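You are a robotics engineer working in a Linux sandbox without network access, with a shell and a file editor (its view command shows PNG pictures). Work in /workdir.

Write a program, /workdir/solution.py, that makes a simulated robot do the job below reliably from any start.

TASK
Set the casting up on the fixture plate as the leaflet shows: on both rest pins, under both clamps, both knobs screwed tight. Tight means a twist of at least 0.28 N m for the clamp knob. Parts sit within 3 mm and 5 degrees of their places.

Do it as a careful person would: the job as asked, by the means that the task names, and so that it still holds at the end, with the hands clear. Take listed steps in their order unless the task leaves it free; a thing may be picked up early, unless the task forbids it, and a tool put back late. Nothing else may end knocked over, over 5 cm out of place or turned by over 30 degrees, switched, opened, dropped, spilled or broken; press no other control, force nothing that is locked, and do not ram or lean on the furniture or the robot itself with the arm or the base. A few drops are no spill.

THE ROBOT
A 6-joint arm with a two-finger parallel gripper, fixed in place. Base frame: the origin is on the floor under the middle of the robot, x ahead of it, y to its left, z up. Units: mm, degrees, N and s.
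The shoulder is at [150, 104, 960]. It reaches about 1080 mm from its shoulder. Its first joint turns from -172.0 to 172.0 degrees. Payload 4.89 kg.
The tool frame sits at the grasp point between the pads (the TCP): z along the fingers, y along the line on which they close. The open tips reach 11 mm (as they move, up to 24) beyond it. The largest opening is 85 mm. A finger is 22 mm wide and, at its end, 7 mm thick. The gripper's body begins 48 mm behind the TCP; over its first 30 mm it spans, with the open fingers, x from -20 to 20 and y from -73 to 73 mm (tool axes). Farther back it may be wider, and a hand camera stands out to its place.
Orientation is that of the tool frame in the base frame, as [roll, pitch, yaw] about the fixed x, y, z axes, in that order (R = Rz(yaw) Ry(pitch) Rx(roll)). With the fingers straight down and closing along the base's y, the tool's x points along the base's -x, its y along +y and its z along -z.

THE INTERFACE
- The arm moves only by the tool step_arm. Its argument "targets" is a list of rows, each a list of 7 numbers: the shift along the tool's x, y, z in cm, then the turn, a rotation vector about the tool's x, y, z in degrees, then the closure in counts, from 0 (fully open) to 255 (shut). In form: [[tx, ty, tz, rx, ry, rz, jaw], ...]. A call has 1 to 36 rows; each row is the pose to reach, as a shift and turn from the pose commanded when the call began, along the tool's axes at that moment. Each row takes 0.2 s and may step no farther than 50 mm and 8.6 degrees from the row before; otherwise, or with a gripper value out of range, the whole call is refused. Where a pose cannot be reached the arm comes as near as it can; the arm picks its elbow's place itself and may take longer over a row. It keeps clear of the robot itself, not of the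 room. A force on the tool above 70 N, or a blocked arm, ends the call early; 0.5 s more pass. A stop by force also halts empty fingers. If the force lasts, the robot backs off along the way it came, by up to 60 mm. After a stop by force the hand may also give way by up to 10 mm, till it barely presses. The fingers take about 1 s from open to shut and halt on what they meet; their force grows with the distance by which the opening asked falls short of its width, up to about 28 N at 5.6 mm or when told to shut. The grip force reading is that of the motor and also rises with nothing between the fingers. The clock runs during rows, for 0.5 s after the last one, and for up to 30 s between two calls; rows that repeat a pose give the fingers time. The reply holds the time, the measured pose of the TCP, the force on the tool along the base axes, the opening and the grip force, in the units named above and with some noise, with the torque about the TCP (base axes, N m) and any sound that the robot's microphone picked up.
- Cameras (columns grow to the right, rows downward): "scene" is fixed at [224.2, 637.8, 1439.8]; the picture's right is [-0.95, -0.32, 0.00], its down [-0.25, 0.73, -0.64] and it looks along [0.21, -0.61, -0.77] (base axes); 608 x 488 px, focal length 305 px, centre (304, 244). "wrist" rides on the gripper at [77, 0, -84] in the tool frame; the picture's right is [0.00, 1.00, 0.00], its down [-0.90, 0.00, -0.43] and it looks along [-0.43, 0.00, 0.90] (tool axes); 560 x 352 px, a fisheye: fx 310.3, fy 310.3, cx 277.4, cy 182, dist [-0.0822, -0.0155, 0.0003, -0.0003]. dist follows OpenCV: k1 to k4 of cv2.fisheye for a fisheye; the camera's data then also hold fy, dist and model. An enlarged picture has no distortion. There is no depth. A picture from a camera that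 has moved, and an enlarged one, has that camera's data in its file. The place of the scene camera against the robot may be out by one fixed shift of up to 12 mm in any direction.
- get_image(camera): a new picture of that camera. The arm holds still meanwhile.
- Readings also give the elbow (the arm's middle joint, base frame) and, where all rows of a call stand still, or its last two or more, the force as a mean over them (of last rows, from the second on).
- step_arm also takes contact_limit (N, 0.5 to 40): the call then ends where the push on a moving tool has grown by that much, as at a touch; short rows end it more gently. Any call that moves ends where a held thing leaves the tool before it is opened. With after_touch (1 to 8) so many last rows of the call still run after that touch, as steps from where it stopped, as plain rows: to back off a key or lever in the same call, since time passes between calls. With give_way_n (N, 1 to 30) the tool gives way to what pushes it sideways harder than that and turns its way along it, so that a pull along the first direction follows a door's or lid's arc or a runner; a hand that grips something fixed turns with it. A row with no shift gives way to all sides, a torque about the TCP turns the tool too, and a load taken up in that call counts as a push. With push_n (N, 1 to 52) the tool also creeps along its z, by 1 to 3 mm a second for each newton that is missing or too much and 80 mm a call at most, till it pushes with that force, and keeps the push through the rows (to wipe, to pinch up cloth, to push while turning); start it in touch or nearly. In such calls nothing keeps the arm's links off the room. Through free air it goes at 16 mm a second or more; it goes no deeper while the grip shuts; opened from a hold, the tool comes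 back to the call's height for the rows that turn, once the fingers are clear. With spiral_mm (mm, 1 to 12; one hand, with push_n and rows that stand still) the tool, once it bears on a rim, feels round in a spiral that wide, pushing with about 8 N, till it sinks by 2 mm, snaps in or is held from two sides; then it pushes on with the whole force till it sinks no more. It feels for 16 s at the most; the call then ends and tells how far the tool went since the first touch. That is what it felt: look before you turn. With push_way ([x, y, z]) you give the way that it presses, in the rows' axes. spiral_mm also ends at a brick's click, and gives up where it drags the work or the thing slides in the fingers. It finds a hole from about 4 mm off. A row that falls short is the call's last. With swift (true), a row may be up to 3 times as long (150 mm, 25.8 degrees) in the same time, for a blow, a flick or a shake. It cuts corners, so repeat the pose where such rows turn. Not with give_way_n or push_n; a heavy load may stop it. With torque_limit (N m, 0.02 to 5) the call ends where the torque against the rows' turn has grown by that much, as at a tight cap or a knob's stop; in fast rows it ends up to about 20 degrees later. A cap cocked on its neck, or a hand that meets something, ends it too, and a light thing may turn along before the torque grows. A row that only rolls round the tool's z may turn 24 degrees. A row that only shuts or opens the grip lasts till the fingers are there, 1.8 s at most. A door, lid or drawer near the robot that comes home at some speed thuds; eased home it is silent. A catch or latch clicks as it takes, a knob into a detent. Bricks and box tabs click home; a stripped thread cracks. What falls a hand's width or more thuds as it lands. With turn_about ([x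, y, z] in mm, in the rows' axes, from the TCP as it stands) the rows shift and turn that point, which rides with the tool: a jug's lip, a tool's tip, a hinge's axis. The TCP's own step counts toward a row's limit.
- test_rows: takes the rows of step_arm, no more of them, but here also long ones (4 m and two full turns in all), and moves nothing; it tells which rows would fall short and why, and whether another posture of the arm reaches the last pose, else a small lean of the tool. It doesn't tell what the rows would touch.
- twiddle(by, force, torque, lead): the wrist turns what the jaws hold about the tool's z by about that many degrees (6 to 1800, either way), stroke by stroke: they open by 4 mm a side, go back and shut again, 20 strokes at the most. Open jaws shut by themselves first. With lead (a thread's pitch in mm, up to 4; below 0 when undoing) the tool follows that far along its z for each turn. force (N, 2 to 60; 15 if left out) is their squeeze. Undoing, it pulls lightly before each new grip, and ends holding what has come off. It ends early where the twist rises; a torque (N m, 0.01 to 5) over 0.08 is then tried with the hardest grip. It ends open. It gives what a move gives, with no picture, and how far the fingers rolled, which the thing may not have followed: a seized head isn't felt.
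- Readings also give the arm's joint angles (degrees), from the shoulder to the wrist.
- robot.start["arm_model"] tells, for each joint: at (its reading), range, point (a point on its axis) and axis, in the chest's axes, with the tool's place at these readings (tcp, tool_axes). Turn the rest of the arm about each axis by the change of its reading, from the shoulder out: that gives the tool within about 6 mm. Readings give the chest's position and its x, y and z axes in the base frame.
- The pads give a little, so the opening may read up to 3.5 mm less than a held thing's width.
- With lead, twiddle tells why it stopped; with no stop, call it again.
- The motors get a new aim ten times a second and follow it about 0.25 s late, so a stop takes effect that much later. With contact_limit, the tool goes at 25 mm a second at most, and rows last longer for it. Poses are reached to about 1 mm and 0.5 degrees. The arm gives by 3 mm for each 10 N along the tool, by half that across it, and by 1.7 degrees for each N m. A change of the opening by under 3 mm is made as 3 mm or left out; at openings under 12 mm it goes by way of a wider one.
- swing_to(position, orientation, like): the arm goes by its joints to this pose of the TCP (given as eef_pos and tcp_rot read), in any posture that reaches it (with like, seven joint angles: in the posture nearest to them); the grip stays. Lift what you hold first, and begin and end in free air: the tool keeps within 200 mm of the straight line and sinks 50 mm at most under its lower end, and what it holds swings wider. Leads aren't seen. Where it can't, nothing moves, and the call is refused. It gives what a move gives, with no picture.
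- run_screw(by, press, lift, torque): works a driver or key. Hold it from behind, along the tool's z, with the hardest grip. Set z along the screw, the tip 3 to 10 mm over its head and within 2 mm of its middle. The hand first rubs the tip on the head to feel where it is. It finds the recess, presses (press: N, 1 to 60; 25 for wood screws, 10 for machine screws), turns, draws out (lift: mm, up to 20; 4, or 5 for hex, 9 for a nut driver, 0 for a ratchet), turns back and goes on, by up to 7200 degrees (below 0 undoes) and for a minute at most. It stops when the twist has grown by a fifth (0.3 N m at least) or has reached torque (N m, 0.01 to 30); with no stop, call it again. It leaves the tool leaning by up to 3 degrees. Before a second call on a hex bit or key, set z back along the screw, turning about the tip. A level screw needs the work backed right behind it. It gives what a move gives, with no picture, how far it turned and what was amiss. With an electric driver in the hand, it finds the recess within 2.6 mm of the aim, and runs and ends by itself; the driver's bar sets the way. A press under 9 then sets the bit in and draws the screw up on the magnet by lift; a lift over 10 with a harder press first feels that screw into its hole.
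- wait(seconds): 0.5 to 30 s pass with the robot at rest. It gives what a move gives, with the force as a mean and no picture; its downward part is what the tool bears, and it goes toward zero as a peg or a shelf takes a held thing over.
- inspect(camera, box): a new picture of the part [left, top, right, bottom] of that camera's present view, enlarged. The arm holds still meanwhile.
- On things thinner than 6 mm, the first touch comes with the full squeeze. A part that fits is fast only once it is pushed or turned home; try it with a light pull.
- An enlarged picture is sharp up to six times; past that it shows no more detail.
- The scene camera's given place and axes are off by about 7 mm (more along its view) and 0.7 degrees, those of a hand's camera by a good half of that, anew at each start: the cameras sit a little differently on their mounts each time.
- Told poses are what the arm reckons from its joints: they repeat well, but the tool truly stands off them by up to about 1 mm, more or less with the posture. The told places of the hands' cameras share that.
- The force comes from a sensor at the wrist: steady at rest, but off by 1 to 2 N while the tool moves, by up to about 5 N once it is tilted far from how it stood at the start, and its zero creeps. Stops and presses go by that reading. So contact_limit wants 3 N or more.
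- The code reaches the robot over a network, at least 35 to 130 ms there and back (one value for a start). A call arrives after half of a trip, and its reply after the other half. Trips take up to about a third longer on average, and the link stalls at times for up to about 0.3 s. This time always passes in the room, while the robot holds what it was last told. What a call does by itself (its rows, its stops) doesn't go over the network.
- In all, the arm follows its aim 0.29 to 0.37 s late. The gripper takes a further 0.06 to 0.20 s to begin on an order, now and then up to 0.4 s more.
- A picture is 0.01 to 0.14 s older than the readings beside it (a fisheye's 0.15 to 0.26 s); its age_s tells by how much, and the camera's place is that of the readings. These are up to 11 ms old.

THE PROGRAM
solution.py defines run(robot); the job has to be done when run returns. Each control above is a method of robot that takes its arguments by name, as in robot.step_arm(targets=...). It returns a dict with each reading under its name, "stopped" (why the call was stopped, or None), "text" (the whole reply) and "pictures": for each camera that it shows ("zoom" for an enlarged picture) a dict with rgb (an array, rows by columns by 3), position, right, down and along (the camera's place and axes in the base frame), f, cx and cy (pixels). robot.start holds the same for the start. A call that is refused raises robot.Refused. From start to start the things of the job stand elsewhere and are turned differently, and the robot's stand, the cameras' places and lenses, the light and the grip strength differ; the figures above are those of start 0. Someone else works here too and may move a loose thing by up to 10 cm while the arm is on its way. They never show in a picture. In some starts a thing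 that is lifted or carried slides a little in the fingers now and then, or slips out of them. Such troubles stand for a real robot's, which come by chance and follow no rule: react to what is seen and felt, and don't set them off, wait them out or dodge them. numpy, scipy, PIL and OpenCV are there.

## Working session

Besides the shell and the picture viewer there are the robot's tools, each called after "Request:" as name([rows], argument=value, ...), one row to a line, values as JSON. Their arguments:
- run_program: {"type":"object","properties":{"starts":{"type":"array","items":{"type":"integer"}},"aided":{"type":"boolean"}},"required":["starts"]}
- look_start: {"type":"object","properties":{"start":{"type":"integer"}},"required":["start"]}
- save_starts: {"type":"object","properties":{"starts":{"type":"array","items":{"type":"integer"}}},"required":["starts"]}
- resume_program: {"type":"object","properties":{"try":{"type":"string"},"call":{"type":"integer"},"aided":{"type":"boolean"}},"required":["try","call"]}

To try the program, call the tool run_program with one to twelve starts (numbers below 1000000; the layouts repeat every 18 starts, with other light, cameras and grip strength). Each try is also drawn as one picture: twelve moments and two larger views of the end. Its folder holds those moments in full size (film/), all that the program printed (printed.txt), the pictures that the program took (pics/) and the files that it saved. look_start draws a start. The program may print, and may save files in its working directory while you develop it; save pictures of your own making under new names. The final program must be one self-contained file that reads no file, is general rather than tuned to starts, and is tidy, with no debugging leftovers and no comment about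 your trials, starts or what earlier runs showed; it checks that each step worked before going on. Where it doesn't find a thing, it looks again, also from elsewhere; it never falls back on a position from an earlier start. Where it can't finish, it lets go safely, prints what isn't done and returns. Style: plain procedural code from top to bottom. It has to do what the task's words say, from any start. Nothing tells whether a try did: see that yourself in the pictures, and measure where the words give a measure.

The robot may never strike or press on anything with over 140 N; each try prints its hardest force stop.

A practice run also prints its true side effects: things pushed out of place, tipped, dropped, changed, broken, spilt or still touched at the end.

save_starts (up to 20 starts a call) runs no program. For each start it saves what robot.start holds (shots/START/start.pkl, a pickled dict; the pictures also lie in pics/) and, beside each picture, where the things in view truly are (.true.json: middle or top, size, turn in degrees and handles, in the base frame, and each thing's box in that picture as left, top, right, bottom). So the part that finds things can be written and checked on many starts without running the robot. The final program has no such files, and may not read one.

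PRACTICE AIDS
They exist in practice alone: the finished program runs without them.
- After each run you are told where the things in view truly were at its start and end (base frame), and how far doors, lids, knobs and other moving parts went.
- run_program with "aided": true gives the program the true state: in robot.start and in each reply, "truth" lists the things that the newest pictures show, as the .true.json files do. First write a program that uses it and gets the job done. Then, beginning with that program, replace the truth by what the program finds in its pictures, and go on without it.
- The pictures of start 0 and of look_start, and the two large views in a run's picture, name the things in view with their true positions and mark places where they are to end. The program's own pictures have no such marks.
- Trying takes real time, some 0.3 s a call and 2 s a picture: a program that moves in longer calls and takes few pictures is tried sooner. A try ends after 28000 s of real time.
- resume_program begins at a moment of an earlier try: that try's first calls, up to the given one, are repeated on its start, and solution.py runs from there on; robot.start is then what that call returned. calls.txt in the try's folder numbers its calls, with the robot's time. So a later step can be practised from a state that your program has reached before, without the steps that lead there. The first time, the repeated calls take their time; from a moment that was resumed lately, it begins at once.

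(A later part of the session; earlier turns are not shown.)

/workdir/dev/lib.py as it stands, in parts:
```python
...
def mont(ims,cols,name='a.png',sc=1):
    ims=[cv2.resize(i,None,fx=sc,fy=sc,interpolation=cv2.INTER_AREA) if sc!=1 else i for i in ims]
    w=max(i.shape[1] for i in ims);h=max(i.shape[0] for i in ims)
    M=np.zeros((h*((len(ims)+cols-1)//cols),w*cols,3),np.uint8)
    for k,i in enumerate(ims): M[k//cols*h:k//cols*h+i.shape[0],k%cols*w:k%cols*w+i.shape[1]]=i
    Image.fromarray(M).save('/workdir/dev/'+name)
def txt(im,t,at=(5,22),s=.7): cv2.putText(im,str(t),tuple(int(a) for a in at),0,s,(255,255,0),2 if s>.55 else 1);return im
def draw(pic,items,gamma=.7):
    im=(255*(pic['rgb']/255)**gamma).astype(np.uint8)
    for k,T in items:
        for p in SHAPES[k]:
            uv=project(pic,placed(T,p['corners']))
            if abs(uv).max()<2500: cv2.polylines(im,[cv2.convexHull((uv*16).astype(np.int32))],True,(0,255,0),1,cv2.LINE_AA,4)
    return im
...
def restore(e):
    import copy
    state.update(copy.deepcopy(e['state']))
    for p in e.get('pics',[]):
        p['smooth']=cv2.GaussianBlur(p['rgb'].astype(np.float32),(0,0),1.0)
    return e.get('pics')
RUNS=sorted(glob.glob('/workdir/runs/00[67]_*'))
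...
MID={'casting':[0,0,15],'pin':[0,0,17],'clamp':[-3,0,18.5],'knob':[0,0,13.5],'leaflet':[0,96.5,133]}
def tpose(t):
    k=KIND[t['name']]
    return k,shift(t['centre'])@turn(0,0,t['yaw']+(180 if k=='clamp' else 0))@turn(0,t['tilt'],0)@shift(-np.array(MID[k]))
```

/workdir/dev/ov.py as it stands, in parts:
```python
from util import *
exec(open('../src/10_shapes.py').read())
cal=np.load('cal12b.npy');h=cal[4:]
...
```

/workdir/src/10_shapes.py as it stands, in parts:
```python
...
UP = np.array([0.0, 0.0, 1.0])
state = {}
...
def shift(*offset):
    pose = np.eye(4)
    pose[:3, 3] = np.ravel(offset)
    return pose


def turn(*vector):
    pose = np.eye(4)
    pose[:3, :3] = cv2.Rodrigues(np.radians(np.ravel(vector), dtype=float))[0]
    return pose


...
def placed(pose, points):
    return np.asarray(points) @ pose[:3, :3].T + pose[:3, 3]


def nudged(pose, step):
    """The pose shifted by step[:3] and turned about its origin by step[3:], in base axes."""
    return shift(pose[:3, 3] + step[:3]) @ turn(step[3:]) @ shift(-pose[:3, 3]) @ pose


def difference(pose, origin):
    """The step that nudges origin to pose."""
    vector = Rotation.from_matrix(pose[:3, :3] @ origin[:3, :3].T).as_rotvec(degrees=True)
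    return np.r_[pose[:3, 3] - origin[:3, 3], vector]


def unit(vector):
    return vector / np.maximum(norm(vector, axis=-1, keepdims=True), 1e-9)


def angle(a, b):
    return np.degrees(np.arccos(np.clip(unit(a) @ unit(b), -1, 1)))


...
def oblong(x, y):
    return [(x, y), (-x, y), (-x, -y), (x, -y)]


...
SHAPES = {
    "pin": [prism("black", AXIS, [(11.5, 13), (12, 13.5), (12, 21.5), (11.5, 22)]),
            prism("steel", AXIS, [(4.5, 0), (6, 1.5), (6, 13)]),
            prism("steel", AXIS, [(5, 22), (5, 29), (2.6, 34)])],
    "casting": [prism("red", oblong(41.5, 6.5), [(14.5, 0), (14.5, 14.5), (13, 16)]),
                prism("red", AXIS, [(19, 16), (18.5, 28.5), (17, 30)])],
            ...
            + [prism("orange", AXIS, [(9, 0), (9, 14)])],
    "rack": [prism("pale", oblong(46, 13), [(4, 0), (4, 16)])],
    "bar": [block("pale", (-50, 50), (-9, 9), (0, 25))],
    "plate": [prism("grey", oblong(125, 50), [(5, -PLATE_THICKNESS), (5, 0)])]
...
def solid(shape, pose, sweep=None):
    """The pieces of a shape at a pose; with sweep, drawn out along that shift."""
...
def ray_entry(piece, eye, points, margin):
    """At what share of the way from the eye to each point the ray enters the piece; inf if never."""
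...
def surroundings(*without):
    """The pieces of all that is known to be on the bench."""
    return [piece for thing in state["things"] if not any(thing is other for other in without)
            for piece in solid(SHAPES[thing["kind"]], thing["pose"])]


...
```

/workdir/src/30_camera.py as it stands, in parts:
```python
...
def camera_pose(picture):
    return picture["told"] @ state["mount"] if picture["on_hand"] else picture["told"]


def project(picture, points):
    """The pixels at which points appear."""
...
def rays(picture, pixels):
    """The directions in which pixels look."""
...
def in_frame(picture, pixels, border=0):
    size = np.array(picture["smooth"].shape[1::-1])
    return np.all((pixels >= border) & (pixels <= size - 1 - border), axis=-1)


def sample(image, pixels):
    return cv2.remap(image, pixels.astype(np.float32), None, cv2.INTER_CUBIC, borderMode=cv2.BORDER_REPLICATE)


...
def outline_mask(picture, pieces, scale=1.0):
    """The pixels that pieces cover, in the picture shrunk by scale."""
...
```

View /workdir/dev/a.png

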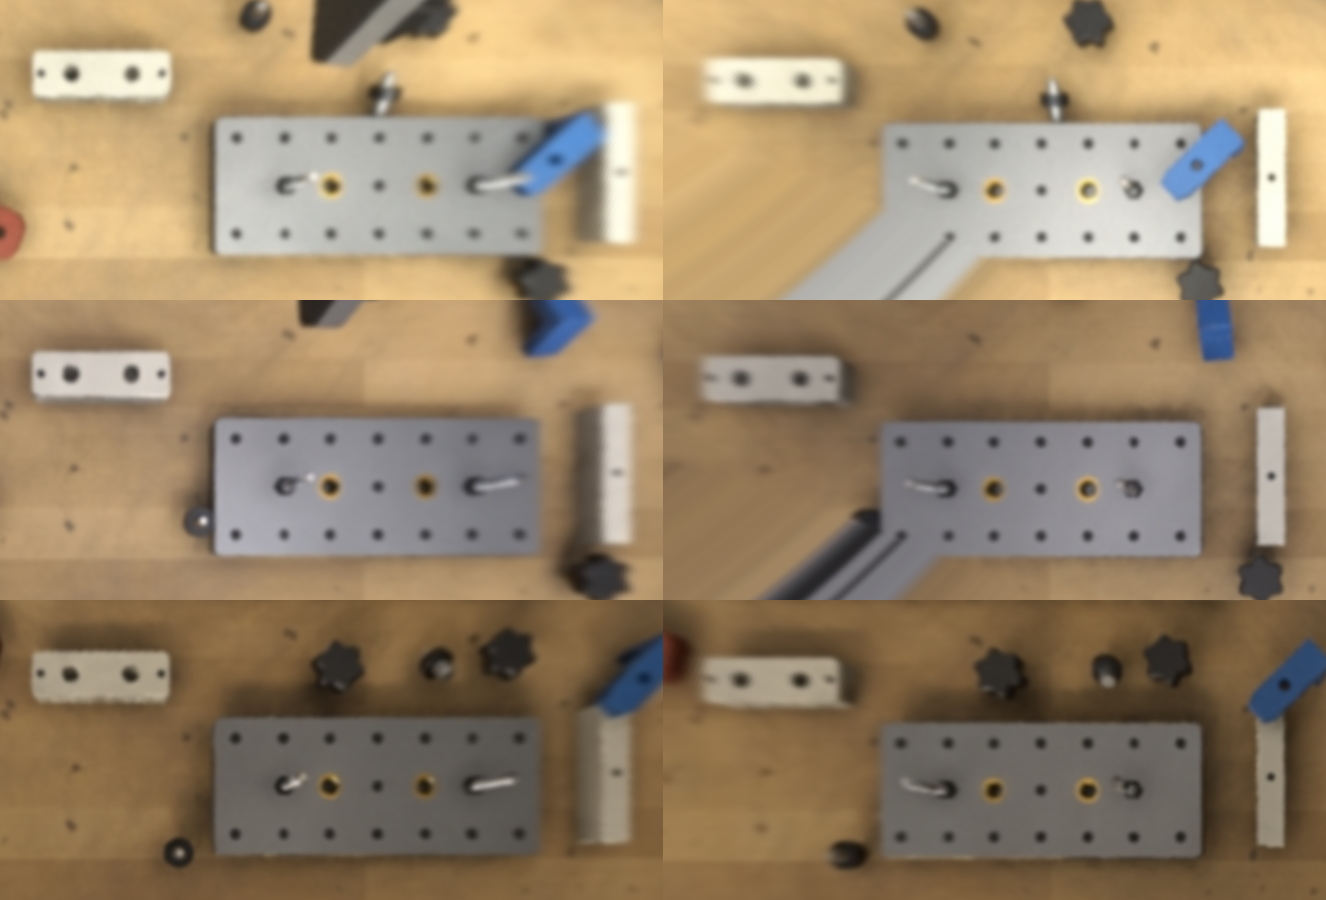

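```bash
cd /workdir/src; python3 - <<'E'
s=open('10_shapes.py').read()
s=s.replace('oblong(46, 13), [(4, 0), (4, 16)]','oblong(51, 14), [(4, 0), (4, 15)]').replace('(-50, 50), (-9, 9), (0, 25)','(-55, 55), (-11, 11), (0, 25)')
open('10_shapes.py','w').write(s)
E
cat > 50_fit.py <<'E'
# ------------------------------------------------- fitting shapes to pictures

def chroma(picture):
    """Each pixel's red and blue against its green, and its brightness, as logarithms."""
    logs = np.log(picture["smooth"] + 4)
    return logs[..., [0, 2]] - logs[..., [1]], logs.max(2)


def ramp(value, none, full):
    return np.clip((value - none) / (full - none), 0, 1).astype(np.float32)


def tint(picture, colour):
    """How surely each pixel has the colour. The bench's wood gives the white balance."""
    if "tints" not in picture:
        ratios, level = chroma(picture)
        red, blue = np.moveaxis(ratios - state["wood"], -1, 0)
        size = int(50 * picture["f"] / (camera_pose(picture)[2, 3] - state["bench"]))
        dip = cv2.morphologyEx(level, cv2.MORPH_CLOSE, np.ones((size, size), np.uint8)) - level
        neutral = ramp(blue - red, 0.1, 0.4)
        tints = {"blue": np.minimum(ramp(blue - red, 0.65, 1.0), ramp(-red, 0.24, 0.38)),
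                 "red": np.minimum(ramp(red, 0.14, 0.28), ramp(red + blue, 0.2, 0.38)),
                 "orange": ramp(red - blue, 0.15, 0.4)}
        plain = 1 - np.max(list(tints.values()), axis=0)
        tints["black"] = plain * ramp(dip + 0.35 * neutral, 0.55, 0.9)
        tints["pale"] = plain * ramp(blue - red, 0.17, 0.32) * ramp(level - np.median(level), -0.6, -0.3)
        picture["tints"] = tints
    return picture["tints"][colour]


def outline_points(picture, kind, pose, others):
    """Points on the visible outline of a thing: their places, pixels, outward ways and colours."""
    eye, pieces = camera_pose(picture)[:3, 3], solid(SHAPES[kind], pose)
    found = []
    for model, piece in zip(SHAPES[kind], pieces):
        edges = model["edges"] @ pose[:3, :3].T
        edges[:, 0] += pose[:3, 3]
        edges = edges[np.einsum("ijk,ik->ij", edges[:, 2:], edges[:, 0] - eye).prod(1) < 0]
        for other, margin in [(p, 0.2) for p in pieces if p is not piece] + [(p, 1) for p in others]:
            entry = ray_entry(other, eye, edges[:, 0], margin)
            edges = edges[np.isinf(entry) if other["colour"] == piece["colour"] else entry > 1]
        points = edges[:, 0]
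        pixels = project(picture, points)
        ways = unit(project(picture, points + 0.1 * edges[:, 1]) - pixels) @ [[0, 1], [-1, 0]]
        outward = project(picture, points + 0.1 * (edges[:, 2] + edges[:, 3])) - pixels
        ways *= np.sign((ways * outward).sum(1, keepdims=True))
        seen = in_frame(picture, pixels, 4)
        if seen.any():
            found.append((points[seen], pixels[seen], ways[seen], piece["colour"]))
    return found


def edge_offsets(picture, pixels, ways, colour, search):
    """How many pixels out along each way the colour ends; nan where no edge shows."""
    steps = np.arange(-search - 3, search + 3.1, 0.5)
    lines = pixels[:, None] + ways[:, None] * steps[:, None]
    values = np.maximum(sample(picture["smooth"], lines), 0)
    slope = norm(np.gradient(values, axis=1), axis=2)
    contrast = (slope / (norm(values, axis=2) + 25))[:, 5:-5]
    merit = np.sqrt(contrast) * (1 - 0.35 * (steps[5:-5] / search) ** 2)
    if colour != "steel":
        share = np.clip(sample(tint(picture, colour), lines), 0, 1)
        merit *= (0.15 + share[:, :-10]) * (1.3 - share[:, 10:])
    peaks = (slope[:, 5:-5] > slope[:, 4:-6]) & (slope[:, 5:-5] >= slope[:, 6:-4]) & (contrast > 0.012)
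    index = (merit * peaks).argmax(1) + 5
    before, at, after = (slope[np.arange(len(index)), index + k] for k in (-1, 0, 1))
    offsets = steps[index] + 0.25 * (after - before) / np.maximum(2 * at - before - after, 1e-6)
    return np.where(peaks.any(1), offsets, np.nan)


def fit_outline(kind, pose, pictures, others, firmness, searches=(4, 3, 2, 1.2, 0.8)):
    """Shifts and turns a thing till its outline lies on the pictures' edges.

    firmness is a 6 x 6 matrix that weighs any step away from the given pose.
    Returns the new pose and the share of the outline that the pictures bear out.
    """
    first, support = pose, 0.0
    extent = max(piece["radius"] + norm(piece["middle"]) for piece in SHAPES[kind]) + 10
    in_line = []
    for picture in pictures:
        eye = camera_pose(picture)[:3, 3]
        in_line.append([p for p in others + picture["fingers"]
                        if norm(np.cross(unit(pose[:3, 3] - eye), p["middle"] - eye)) < p["radius"] + extent])
    for search in searches:
        rows, misses, allowed = [], [], []
        for picture, near in zip(pictures, in_line):
            scale = picture["f"] / norm(pose[:3, 3] - camera_pose(picture)[:3, 3])
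            for points, pixels, ways, colour in outline_points(picture, kind, pose, near):
                pull = ((project(picture, points[:, None] + 0.1 * np.eye(3)) - pixels[:, None])
                        * ways[:, None]).sum(2) * 10 / scale
                rows.append(np.c_[pull, np.radians(np.cross(points - pose[:3, 3], pull))])
                misses.append(edge_offsets(picture, pixels, ways, colour, max(search * scale, 2)) / scale)
                allowed.append(np.full(len(points), max(0.35, 0.8 / scale)))
        if sum(map(len, rows)) < 12:
            return pose, 0.0
        rows, allowed = np.concatenate(rows), np.concatenate(allowed)
        misses = np.nan_to_num(np.concatenate(misses), nan=1e3)
        step = np.zeros(6)
        for spread in search * np.array([1, 0.7, 0.5, 0.35, 0.3]):
            weights = 1 / (1 + ((misses - rows @ step) / np.maximum(spread, allowed)) ** 2)
            step = np.linalg.lstsq(np.r_[rows * weights[:, None], firmness],
                                   np.r_[misses * weights, firmness @ difference(first, pose)], rcond=None)[0]
        pose, support = nudged(pose, step), np.mean(abs(misses - rows @ step) < allowed)
    return pose, support


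def middle_of(kind, pose):
    return placed(pose, SHAPES[kind][0]["middle"])


def colour_gain(picture, colour, others, scale):
    """A shrunk picture that is positive where the colour shows and nothing known explains it."""
    known = outline_mask(picture, picture["fingers"] + [p for p in others if p["colour"] == colour], scale)
    share = cv2.resize(tint(picture, colour), known.shape[::-1], interpolation=cv2.INTER_AREA)
    return np.where(known, np.minimum(2 * share - 1, 0), 2 * share - 1)


def main_mask(picture, kind, pose, scale=1.0):
    """The pixels covered by a thing's pieces of its main colour."""
    shape = [piece for piece in SHAPES[kind] if piece["colour"] == SHAPES[kind][0]["colour"]]
    return outline_mask(picture, solid(shape, pose), scale)


LEAN_WAYS = {"pin": (0,), "knob": (0, 30), "casting": (0, 90), "clamp": (0, 90, 180, 270)}
PIN_END_FOR_END = shift(0, 0, 35) @ turn(180, 0, 0)


def recognise(kinds, spot, pictures, others):
    """The thing, of kinds of one colour, that the pictures show near the spot; or None."""
    eyes = [camera_pose(picture)[:3, 3] for picture in pictures]
    scales = [norm(spot - eye) / picture["f"] for picture, eye in zip(pictures, eyes)]
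    gains = [colour_gain(picture, SHAPES[kinds[0]][0]["colour"], others, scale)
             for picture, scale in zip(pictures, scales)]

    def covered(kind, pose):
        masks = [main_mask(picture, kind, pose, scale) for picture, scale in zip(pictures, scales)]
        return sum((mask * gain).sum() for mask, gain in zip(masks, gains)), sum(map(np.count_nonzero, masks))

    def centred(kind, rotation):
        pose = shift(spot - middle_of(kind, rotation)) @ rotation
        lines, levels = [0.02 * np.eye(3)], [0.02 * spot]
        for picture, eye, scale, gain in zip(pictures, eyes, scales, gains):
            mask = main_mask(picture, kind, pose, scale).astype(np.float32)
            best = cv2.minMaxLoc(cv2.matchTemplate(np.pad(gain, 22), mask, cv2.TM_CCORR))[3]
            way = rays(picture, project(picture, spot) + (np.array(best) - 22) / scale)
            lines.append(np.eye(3) - np.outer(way, way))
            levels.append(lines[-1] @ eye)
        return shift(np.linalg.lstsq(np.vstack(lines), np.hstack(levels), rcond=None)[0] - spot) @ pose

    results = []
    for kind in kinds:
        starts = []
        for tilt in (0, 23, 45, 63, 90, 127, 155, 180):
            poses = [centred(kind, turn(0, 0, heading) @ turn(0, tilt, 0) @ turn(0, 0, way))
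                     for way in LEAN_WAYS[kind][:4 if tilt % 180 else 1] for heading in range(0, 360, 15)]
            starts += sorted(poses, key=lambda pose: -covered(kind, pose)[0])[:2 if tilt % 180 else 1]
        starts = starts[:1] + sorted(starts[1:], key=lambda pose: -covered(kind, pose)[0])[:4]
        starts += [pose @ PIN_END_FOR_END for pose in starts if kind == "pin"]
        for start in starts:
            pose, support = fit_outline(kind, start, pictures, others, 0.03 * np.eye(6), (4, 3, 2, 2, 1.2, 0.8))
            gain, area = covered(kind, pose)
            lowest = min(piece["corners"][:, 2].min() for piece in solid(SHAPES[kind], pose))
            if support > 0.45 and gain > 0.1 * area and lowest > state["bench"] - 4:
                results.append((support * gain ** 0.5, support, gain / area, {"kind": kind, "pose": pose}))
    state["results"] = results  # DEBUG
    return max(results, key=lambda result: result[0])[-1] if results else None


E
cd ../dev; cat >> lib.py <<'E'
def wood_of(pics,plate):
    X,Y=np.meshgrid(np.arange(-350,350,10.),np.arange(-200,150,10.));g=placed(plate,np.stack([X,Y,0*X-20],-1))
    return np.median(np.concatenate([sample(chroma(p)[0].copy(),project(p,g))[in_frame(p,project(p,g))] for p in pics]),0)
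def err(k,P,T):
    d=placed(P,MID[k])-placed(T,MID[k]);a=angle(P[:3,2],T[:3,2]);x=inv(T)@P;y=np.degrees(np.arctan2(x[1,0],x[0,0]));per={'pin':1e-6,'knob':60,'casting':180,'clamp':360,'leaflet':360}[k]
    return np.r_[d,a,(y+per/2)%per-per/2]
E
cat > t_fit.py <<'E'
from lib import *
from multiprocessing import Pool
cv2.setNumThreads(1)
def one(r):
    out=[];L=logs(r);e=[e for e in L if e['tag']=='wide'][0];pics=restore(e);plate=state['things'][0]['pose'];w=wood_of(pics,plate)
    for e in L:
        if e['tag']!='close':continue
        pics=restore(e);state['wood']=w;k,T=tpose(e['truth'])
        state['things']+=[{'kind':'rack','pose':plate@shift(-222,91,-20)},{'kind':'bar','pose':plate@shift(186.5,9,-20)@turn(0,0,90)}]
        t=time.time();th=recognise(('pin','knob') if k in('pin','knob') else (k,),middle_of(k,T)+np.random.RandomState(1).randn(3)*4,pics,surroundings())
        R=sorted(state['results'],key=lambda x:-x[0])
        E=err(k,th['pose'],T) if th else np.full(5,99.)
        alt=[x[0]/R[0][0] for x in R if x[-1]['kind']!=k or abs(err(k,x[-1]['pose'],T)[3:]).max()>20]
        bad=not th or th['kind']!=k or abs(E[:3]).max()>2.6 or abs(E[3:]).max()>3 or (alt and alt[0]>.9)
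        out.append((k,E,R[0][1:3] if R else (0,0),time.time()-t,[txt(draw(p,[(th['kind'],th['pose'])] if th else []),r[-8:])[130:430,130:430] for p in pics] if bad else []))
        if bad: print(r[-8:],k,e['truth']['tilt'],th and th['kind'],E,np.array(R[0][1:3] if R else 0),np.array(alt[:1]))
    return out
O=sum(Pool(2).map(one,RUNS),[])
for k in MID:
    o=[x for x in O if x[0]==k]
    if o: print(k,len(o),np.median([abs(x[1]) for x in o],0),np.percentile([x[2] for x in o],[0,10,50],axis=0).T.ravel(),np.mean([x[3] for x in o]))
ims=sum([x[4] for x in O],[])
if ims: mont(ims[:18],6)
E
export OMP_NUM_THREADS=1 OPENBLAS_NUM_THREADS=1; time python3 t_fit.py
```

```text
6_start4 pin 127 pin [-0.31 -0.51  0.83 64.24  0.  ] [0.86 0.43] [1.]
_start14 pin 127 pin [ 0.39 -0.08  0.16 73.64  0.  ] [0.97 0.59] [1.]
7_start7 knob 0 None [99. 99. 99. 99. 99.] 0 []
_start10 pin 63 None [99. 99. 99. 99. 99.] 0 []
_start22 pin 127 None [99. 99. 99. 99. 99.] 0 []
casting 15 [0.22 0.53 0.33 0.72 0.25] [0.9  0.91 0.92 0.56 0.58 0.6 ] 1.1330189863840738
pin 30 [0.36 0.41 0.32 0.28 0.  ] [0.   0.85 0.96 0.   0.41 0.54] 1.71548220316569
clamp 30 [0.46 0.49 0.38 0.45 0.21] [0.68 0.81 0.9  0.6  0.67 0.81] 1.4314432859420776
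knob 30 [0.37 0.31 0.29 0.37 0.31] [0.   0.89 0.97 0.   0.84 0.85] 1.734393548965454
real	1m29.031s
user	2m44.046s
sys	0m0.719s
```

View /workdir/dev/a.png

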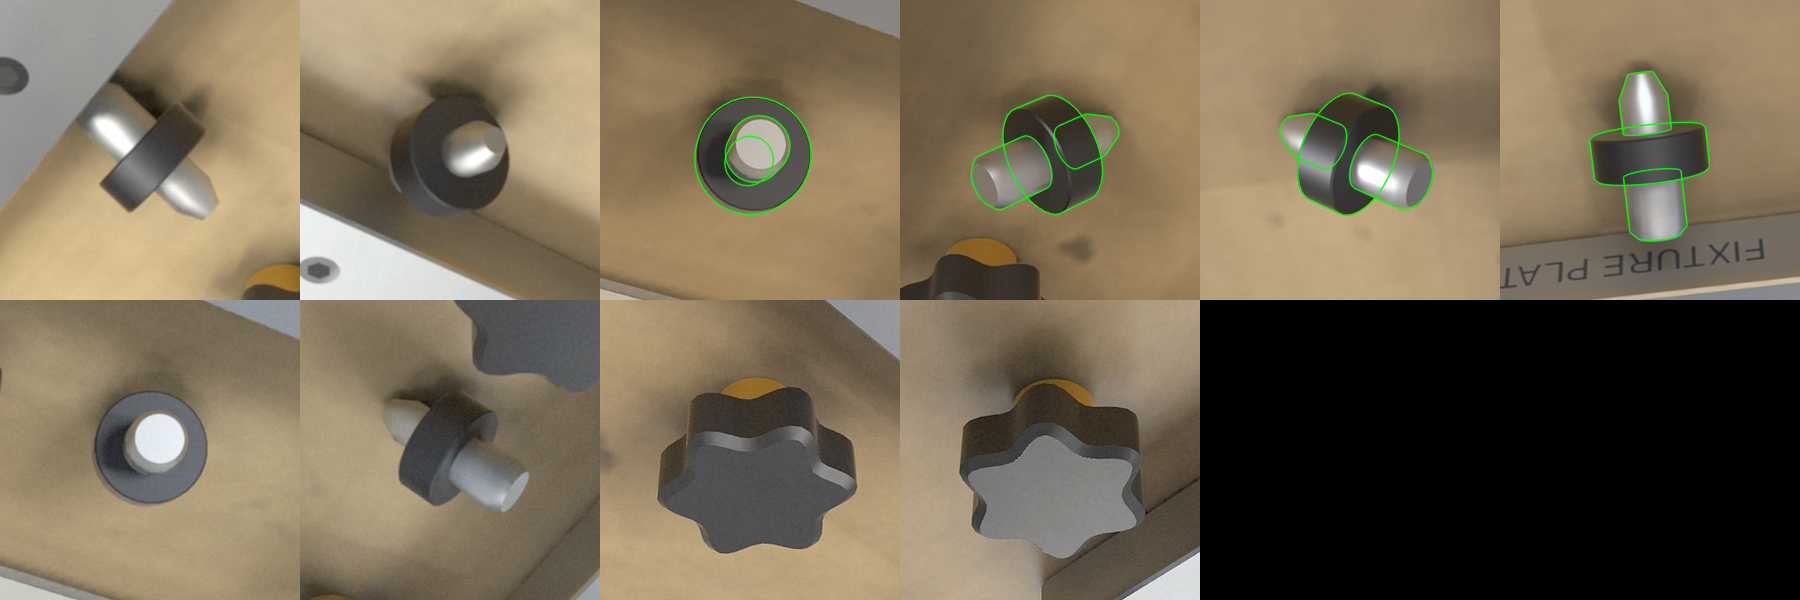

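```bash
cd /workdir/src; python3 - <<'E'
s=open('50_fit.py').read()
s=s.replace('''        tints["black"] = plain * ramp(dip + 0.35 * neutral, 0.55, 0.9)
''','''        on_wood = 1 - outline_mask(picture, [p for p in surroundings() if p["colour"] in ("grey", "pale")])
        tints["black"] = plain * np.maximum(ramp(dip + 0.6 * neutral, 0.78, 1.12),
                                            on_wood * ramp(blue - red, 0.28, 0.42))
''')
s=s.replace('''            if support > 0.45 and gain > 0.1 * area and''','''            if support > 0.55 and gain > 0.1 * area and''')
open('50_fit.py','w').write(s)
E
cd ../dev; python3 - <<'E'
s=open('lib.py').read()
s=s.replace("a=angle(P[:3,2],T[:3,2]);","a=angle(P[:3,2],T[:3,2]) if k!='pin' else angle(P[:3,2],UP)-angle(T[:3,2],UP);")
open('lib.py','w').write(s)
s=open('t_fit.py').read()
s=s.replace("or (alt and alt[0]>.9)","or (alt and alt[0]>.9) or R[0][1]<.8 or (k=='pin' and e['truth']['tilt'])")
open('t_fit.py','w').write(s)
E
export OMP_NUM_THREADS=1 OPENBLAS_NUM_THREADS=1; time python3 t_fit.py
```

```text
6_start4 pin 127 pin [-0.31 -0.51  0.82 -0.23 -0.  ] [0.87 0.71] [0.76]
_start13 clamp 23 clamp [-0.64 -1.37 -0.39  0.43  1.31] [0.68 0.83] []
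_start14 pin 127 None [99. 99. 99. 99. 99.] 0 []
_start10 pin 63 None [99. 99. 99. 99. 99.] 0 []
7_start1 clamp 23 clamp [ 0.34  0.87  1.26  0.97 -0.08] [0.78 0.77] []
_start22 pin 127 None [99. 99. 99. 99. 99.] 0 []
casting 15 [0.22 0.53 0.33 0.72 0.25] [0.9  0.91 0.92 0.56 0.58 0.6 ] 1.2740086555480956
pin 30 [0.36 0.43 0.37 0.24 0.  ] [0.   0.72 0.95 0.   0.36 0.53] 1.9431259950002036
clamp 30 [0.46 0.49 0.38 0.45 0.21] [0.68 0.81 0.9  0.6  0.67 0.81] 1.627557396888733
knob 30 [0.35 0.28 0.28 0.36 0.3 ] [0.83 0.91 0.97 0.8  0.81 0.83] 1.9518984079360961
real	1m40.327s
user	3m5.547s
sys	0m0.765s
```

View /workdir/dev/a.png

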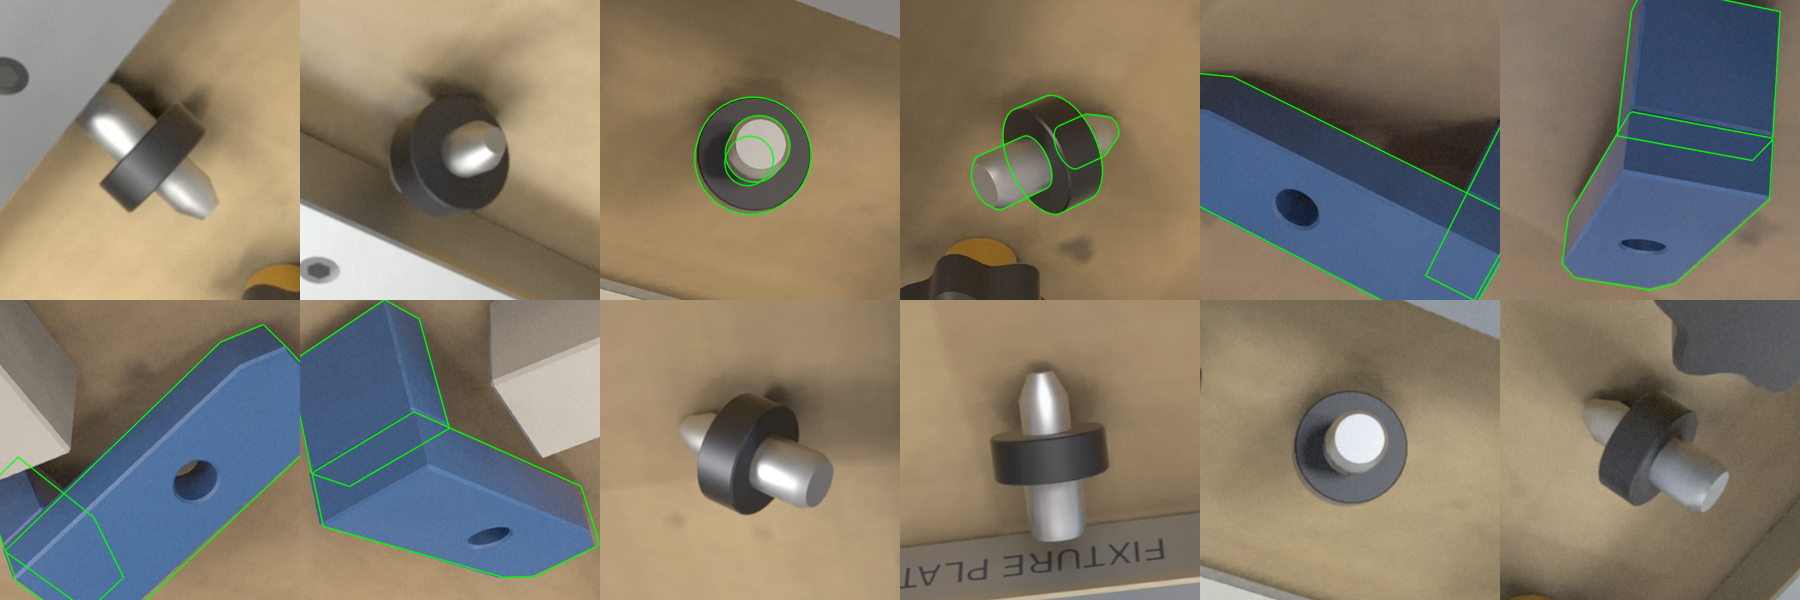

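```bash
cd /workdir && ls && wc -l src/*.py dev/*.py && cat src/10_shapes.py src/20_arm.py
```

```text
dev
pics
runs
shots
solution.py
src
start0
  210 src/10_shapes.py
  138 src/20_arm.py
   85 src/30_camera.py
  135 src/40_plate.py
  170 src/50_fit.py
   17 dev/arm.py
   72 dev/base.py
   35 dev/cal0.py
   37 dev/cal1.py
   37 dev/cal2.py
   37 dev/cal3.py
    9 dev/cal4.py
   13 dev/cat.py
   12 dev/dbg.py
   24 dev/dims.py
   22 dev/dims2.py
   58 dev/geo.py
   44 dev/lib.py
   13 dev/mont.py
   20 dev/ov.py
   38 dev/run_data.py
   25 dev/t_col.py
   23 dev/t_fit.py
    9 dev/t_guess.py
   24 dev/util.py
 1307 total
"""Sets the bearing casting up on the fixture plate: pins, casting, clamps, knobs.

Poses are 4 x 4 matrices in the base frame; units are mm, degrees and N.
Every thing, and the hand, is modelled as a few convex pieces. The same pieces
serve to find a thing in the pictures and to keep the arm clear of it.
"""
from functools import lru_cache

import cv2
import numpy as np
from numpy.linalg import inv, norm
from scipy.optimize import least_squares
from scipy.spatial import ConvexHull
from scipy.spatial.transform import Rotation

UP = np.array([0.0, 0.0, 1.0])
state = {}


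# ---------------------------------------------------------------- geometry

def shift(*offset):
    pose = np.eye(4)
    pose[:3, 3] = np.ravel(offset)
    return pose


def turn(*vector):
    pose = np.eye(4)
    pose[:3, :3] = cv2.Rodrigues(np.radians(np.ravel(vector), dtype=float))[0]
    return pose


def frame(x_axis, z_axis, origin):
    pose = shift(origin)
    pose[:3, :3] = np.array([x_axis, np.cross(z_axis, x_axis), z_axis]).T
    return pose


def placed(pose, points):
    return np.asarray(points) @ pose[:3, :3].T + pose[:3, 3]


def nudged(pose, step):
    """The pose shifted by step[:3] and turned about its origin by step[3:], in base axes."""
    return shift(pose[:3, 3] + step[:3]) @ turn(step[3:]) @ shift(-pose[:3, 3]) @ pose


def difference(pose, origin):
    """The step that nudges origin to pose."""
    vector = Rotation.from_matrix(pose[:3, :3] @ origin[:3, :3].T).as_rotvec(degrees=True)
    return np.r_[pose[:3, 3] - origin[:3, 3], vector]


def unit(vector):
    return vector / np.maximum(norm(vector, axis=-1, keepdims=True), 1e-9)


def angle(a, b):
    return np.degrees(np.arccos(np.clip(unit(a) @ unit(b), -1, 1)))


# ------------------------------------------------------------------ shapes

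def hull(colour, points):
    """A convex piece: its corners, its planes, and samples of its edges."""
    body = ConvexHull(points)
    normals = body.equations[:, :3]
    middle = (body.min_bound + body.max_bound) / 2
    radius = norm(body.points - middle, axis=1).max()
    spacing = max(1.2, radius / 35)
    edges = []
    for face, neighbours in enumerate(body.neighbors):
        for corner, other in enumerate(neighbours):
            if other > face and normals[face] @ normals[other] < 0.9999:
                a, b = body.points[np.delete(body.simplices[face], corner)]
                count = round(norm(b - a) / spacing)
                edges += [(a + (b - a) * (k + 0.5) / count, unit(b - a), normals[face], normals[other])
                          for k in range(count)]
    return {"colour": colour, "corners": body.points[body.vertices], "edges": np.array(edges),
            "planes": np.unique(body.equations.round(4), axis=0), "middle": middle, "radius": radius}


def prism(colour, core, profile, pose=np.eye(4)):
    """The flat figure core, widened by a radius at each height of the profile."""
    count = 40 if max(radius for radius, _ in profile) > 4.9 else 20
    ways = np.linspace(0, 2 * np.pi, count, endpoint=False)
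    return hull(colour, placed(pose, [(x + radius * np.cos(a), y + radius * np.sin(a), z)
                                      for x, y in core for radius, z in profile for a in ways]))


def block(colour, xs, ys, zs, pose=np.eye(4)):
    return hull(colour, placed(pose, [(x, y, z) for x in xs for y in ys for z in zs]))


def oblong(x, y):
    return [(x, y), (-x, y), (-x, -y), (x, -y)]


AXIS = [(0, 0)]
PLATE_THICKNESS = 20
BUSH_X, STUD_X, STUD_HEIGHT = 38, 75, 48
HOLES = np.array([(x, y, 0) for x in (-113, -75, -38, 0, 38, 75, 113) for y in (-38, 38)]
                 + [(0, 0, 0), (-BUSH_X, 0, 0), (BUSH_X, 0, 0)], float)

# A part's origin lies in its underside, on the axis along which it is fitted.
# The plate's origin is the middle of its top, the leaflet's that of its front edge.
SHAPES = {
    "pin": [prism("black", AXIS, [(11.5, 13), (12, 13.5), (12, 21.5), (11.5, 22)]),
            prism("steel", AXIS, [(4.5, 0), (6, 1.5), (6, 13)]),
            prism("steel", AXIS, [(5, 22), (5, 29), (2.6, 34)])],
    "casting": [prism("red", oblong(41.5, 6.5), [(14.5, 0), (14.5, 14.5), (13, 16)]),
                prism("red", AXIS, [(19, 16), (18.5, 28.5), (17, 30)])],
    "clamp": [prism("blue", [(x, side * y) for x, y in ((-37.5, 12.5), (23.4, 12.5), (31.5, 8.7))
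                             for side in (-1, 1)], [(0, 25), (0.5, 25.5), (0.5, 36.5), (0, 37)]),
              block("blue", (-38, -27), (-12.8, 12.8), (0, 25.5))],
    "knob": [prism("black", [(15.3, 0), (0, 11), (-15.3, 0), (0, -11)],
                   [(4.7, 14), (4.7, 25), (2.7, 27)], turn(0, 0, a)) for a in (0, 60, 120)]
            + [prism("orange", AXIS, [(9, 0), (9, 14)])],
    "rack": [prism("pale", oblong(51, 14), [(4, 0), (4, 15)])],
    "bar": [block("pale", (-55, 55), (-11, 11), (0, 25))],
    "plate": [prism("grey", oblong(125, 50), [(5, -PLATE_THICKNESS), (5, 0)])]
             + [prism("steel", [(x, 0)], [(4, 6), (4, STUD_HEIGHT)]) for x in (-STUD_X, STUD_X)]
             + [prism("black", [(x, 0)], [(8, 0), (8, 6.5)]) for x in (-STUD_X, STUD_X)],
    "leaflet": [hull("pale", [(x, y, z) for x in (-210, 210)
                              for y, z in ((0, 0), (140, 266), (193, 0))])],
}


def tip_reach(opening):
    """How far the fingertips stand beyond the TCP."""
    return np.sqrt(57.5 ** 2 - (opening / 2 - 5.7) ** 2) - 33


CAMERA = frame([0, 1, 0], [-0.4305, 0, 0.9026], [78, 0, -84])
HAND_BODY = [prism("black", AXIS, [(39, -145), (39, -88), (25, -64)]),
             block("black", (-56, -36), (-20, 20), (-120, -66)),
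             block("black", (-17, 17), (-20, 20), (-24, 18), CAMERA)]
ARM_LINK = [prism("grey", AXIS, [(35, -58), (52, -35), (52, 100)])]
BENCH = [block("wood", (-2000, 2000), (-2000, 2000), (-700, 0))]


@lru_cache(maxsize=None)
def finger_shape(opening):
    inner, tip = opening / 2, tip_reach(opening)
    sections = [(11, [(inner, tip), (inner + 7.3, tip), (inner + 7.3, tip - 38), (inner, tip - 38)]),
                (9, [(inner + 7, tip - 5), (inner + 12, tip - 12), (inner + 29, tip - 46),
                     (inner + 7, tip - 46)]),
                (19.5, [(inner + 2, tip - 41), (inner + 12, tip - 38), (inner + 31, tip - 48),
                        (min(69, inner + 58), -88), (8, -80)])]
    return [hull("black", [(x, side * y, z) for x in (-half, half) for y, z in figure])
            for half, figure in sections for side in (-1, 1)]


def solid(shape, pose, sweep=None):
    """The pieces of a shape at a pose; with sweep, drawn out along that shift."""
    pieces = []
    for piece in shape:
        corners = placed(pose, piece["corners"])
        middle, radius = placed(pose, piece["middle"]), piece["radius"]
        if sweep is not None:
            corners = np.r_[corners, corners + sweep]
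            middle, radius = middle + sweep / 2, radius + norm(sweep) / 2
        normals = piece["planes"][:, :3] @ pose[:3, :3].T
        pieces.append({"colour": piece["colour"], "corners": corners, "middle": middle,
                       "radius": radius, "axes": pose[:3, :3].T, "normals": normals,
                       "offsets": piece["planes"][:, 3] - normals @ pose[:3, 3]})
    return pieces


def gap(pieces, others, enough=30):
    """The least distance between two sets of pieces, up to enough; below 0 where they overlap."""
    least = enough
    middles = np.array([b["middle"] for b in others])
    radii = np.array([b["radius"] for b in others])
    for a in pieces:
        for index in np.flatnonzero(norm(middles - a["middle"], axis=1) - radii - a["radius"] < least):
            b = others[index]
            if ((a["corners"] @ b["normals"].T).min(0) + b["offsets"]).max() >= least:
                continue
            crossed = np.cross(a["axes"][:, None], b["axes"]).reshape(9, 3)
            axes = np.r_[a["normals"], b["normals"], unit(crossed[norm(crossed, axis=1) > 0.05])].T
            on_a, on_b = a["corners"] @ axes, b["corners"] @ axes
            least = min(least, max((on_a.min(0) - on_b.max(0)).max(), (on_b.min(0) - on_a.max(0)).max()))
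    return least


def ray_entry(piece, eye, points, margin):
    """At what share of the way from the eye to each point the ray enters the piece; inf if never."""
    entry = np.full(len(points), np.inf)
    rays = points - eye
    near = norm(np.cross(unit(rays), piece["middle"] - eye), axis=1) < piece["radius"] + margin
    slopes = rays[near] @ piece["normals"].T + 1e-12
    crossings = -(piece["normals"] @ eye + piece["offsets"] - margin) / slopes
    first = np.where(slopes < 0, crossings, 0).max(1)
    last = np.where(slopes > 0, crossings, np.inf).min(1)
    entry[near] = np.where(first < last, first, np.inf)
    return entry


def surroundings(*without):
    """The pieces of all that is known to be on the bench."""
    return [piece for thing in state["things"] if not any(thing is other for other in without)
            for piece in solid(SHAPES[thing["kind"]], thing["pose"])]


def obstacles(*without):
    return surroundings(*without) + solid(BENCH, shift(0, 0, state["bench"]))


# --------------------------------------------------------------------- arm

UPPER_ARM, FOREARM, WRIST_ASIDE, WRIST_LINK, WRIST_TO_TCP = 425, 392, 134, 100, 242
JOINT_LOW = np.array([-165, -60, 0, 14, -20, 25, -168])
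JOINT_HIGH = np.array([165, 105, 0, 152, 215, 155, 168])
WIDE_OPEN, SHUT = 85, 0


class Setback(Exception):
    """A step went wrong, and the bench has to be looked at again."""


def note(reply):
    """Keeps the readings of a reply."""
    tool = shift(reply["eef_pos"])
    tool[:3, :3] = Rotation.from_euler("xyz", reply["tcp_rot"], degrees=True).as_matrix()
    state.update(tool=tool, reply=reply)
    return reply


def wrist_axes(position, pointing):
    """The wrist's place from the shoulder, the first joint's angle, and the wrist's two axes."""
    wrist = position - WRIST_TO_TCP * pointing - state["shoulder"]
    heading = np.arctan2(wrist[1], wrist[0]) - np.arcsin(WRIST_ASIDE / max(norm(wrist[:2]), WRIST_ASIDE))
    aside = np.array([-np.sin(heading), np.cos(heading), 0])
    return wrist, heading, aside, unit(np.cross(pointing, aside))


def posture(tool):
    """The joint angles that give a tool pose with the elbow up."""
    pointing = tool[:3, 2]
    wrist, heading, aside, link = wrist_axes(tool[:3, 3], pointing)
    ahead = np.cross(aside, UP)
    out, height = (wrist - WRIST_LINK * link) @ np.array([ahead, UP]).T
    bend = np.clip((out ** 2 + height ** 2 - UPPER_ARM ** 2 - FOREARM ** 2) / (2 * UPPER_ARM * FOREARM), -1, 1)
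    elbow = np.arccos(bend)
    shoulder = np.arctan2(out, height) - np.arctan2(FOREARM * np.sin(elbow), UPPER_ARM + FOREARM * bend)
    pitch = shoulder + elbow - np.arctan2(-link[2], link @ ahead)
    roll = np.arctan2(tool[:3, 0] @ np.cross(link, pointing), -tool[:3, 0] @ link)
    return np.degrees([heading, shoulder, 0, elbow, pitch, np.arccos(pointing @ aside), roll])


def reachable(tool):
    joints = posture(tool)
    return np.all(joints >= JOINT_LOW) and np.all(joints <= JOINT_HIGH)


def tool_pose(position, pointing, roll):
    """The tool pose with the given angle of the last joint."""
    return frame(-wrist_axes(position, pointing)[3], pointing, position) @ turn(0, 0, roll)


def arm_solid(tool):
    """The wrist and the forearm at a tool pose."""
    wrist, _, aside, link = wrist_axes(tool[:3, 3], tool[:3, 2])
    slope = np.radians(posture(tool)[[1, 3]].sum())
    back = -np.sin(slope) * np.cross(aside, UP) - np.cos(slope) * UP
    wrist = wrist + state["shoulder"]
    knee = wrist - WRIST_LINK * link
    end = knee - WRIST_ASIDE * aside
    links = [(link, tool[:3, 2], wrist), (aside, link, knee), (link, aside, end)]
    links += [(aside, back, end + back * length) for length in (60, 200)]
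    return [piece for axes in links for piece in solid(ARM_LINK, frame(*axes))]


def fingers_now(tool):
    return solid(finger_shape(round(state["reply"]["grip_width"])), tool)


def moving_solid(tool):
    """All that moves with the tool."""
    pieces = fingers_now(tool) + solid(HAND_BODY, tool) + arm_solid(tool)
    if state["held"]:
        pieces += solid(SHAPES[state["held"]["kind"]], tool @ state["held"]["in_hand"])
    return pieces


def stretch(start, end, mm, degrees):
    """Evenly spaced poses from start to end, along which the last joint stays in its range."""
    rolls = posture(start)[6], posture(end)[6]
    count = int(norm(end[:3, 3] - start[:3, 3]) / mm) + 1
    while True:
        blends = [(start + (end - start) * k / count, np.interp(k, (0, count), rolls))
                  for k in range(count + 1)]
        poses = [tool_pose(blend[:3, 3], unit(blend[:3, 2]), roll) for blend, roll in blends]
        largest = max(norm(difference(a, b)[3:]) for a, b in zip(poses, poses[1:]))
        if largest <= degrees or count > 200:
            return poses[1:]
        count = int(count * largest / degrees) + 1


def follow(robot, poses, **options):
    """Sends the poses as rows, and returns why the arm stopped early, if it did."""
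    jaw = float(np.clip(255 - 3 * state["opening"], 0, 255))
    for first in range(0, len(poses), 20):
        origin = inv(state["tool"])
        steps = [difference(origin @ pose, np.eye(4)) for pose in poses[first:first + 20]]
        rows = [[*(step[:3] / 10).tolist(), *step[3:].tolist(), jaw] for step in steps]
        stopped = note(robot.step_arm(targets=rows, **options))["stopped"]
        if stopped:
            return stopped
    return None


def move(robot, target, mm=25, **options):
    """Goes straight to the target."""
    return follow(robot, stretch(state["tool"], target, mm, 6.5) + [target], **options)


def set_fingers(robot, opening):
    state["opening"] = opening
    follow(robot, [state["tool"]] * 3)


def travel(robot, target):
    """Goes to the target through free air, by the lowest way that keeps clear of everything."""
    start, others = state["tool"], obstacles()
    inward = unit((state["shoulder"] - (start[:3, 3] + target[:3, 3]) / 2) * [1, 1, 0])
    low = min(start[2, 3], target[2, 3])
    ends = [gap(moving_solid(pose), others) - 2 for pose in (start, target)]
    for pull in (0, 60, 120, 200):
        for rise in (0, 20, 40, 60, 80, 110, 150, 200):
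            tops = [shift(pull * inward + max(0, low + rise - pose[2, 3]) * UP) @ pose
                    for pose in (start, target)]
            legs = [(start, tops[0], min(ends[0], 14)), (tops[0], tops[1], min(max(ends), 14)),
                    (tops[1], target, min(ends[1], 14))]
            legs = [leg for leg in legs if not np.allclose(leg[0], leg[1])]
            if all(posture(pose)[3] > 8 and gap(moving_solid(pose), others, need) >= need
                   for a, b, need in legs for pose in stretch(a, b, 14, 12)):
                pace = 25 if state["held"] else 40
                poses = [pose for a, b, _ in legs for pose in stretch(a, b, pace, 7) + [b]]
                stopped = follow(robot, poses + [target] * 2)
                if stopped:
                    raise Setback(stopped)
                return
    raise Setback("no clear way for the arm")
```

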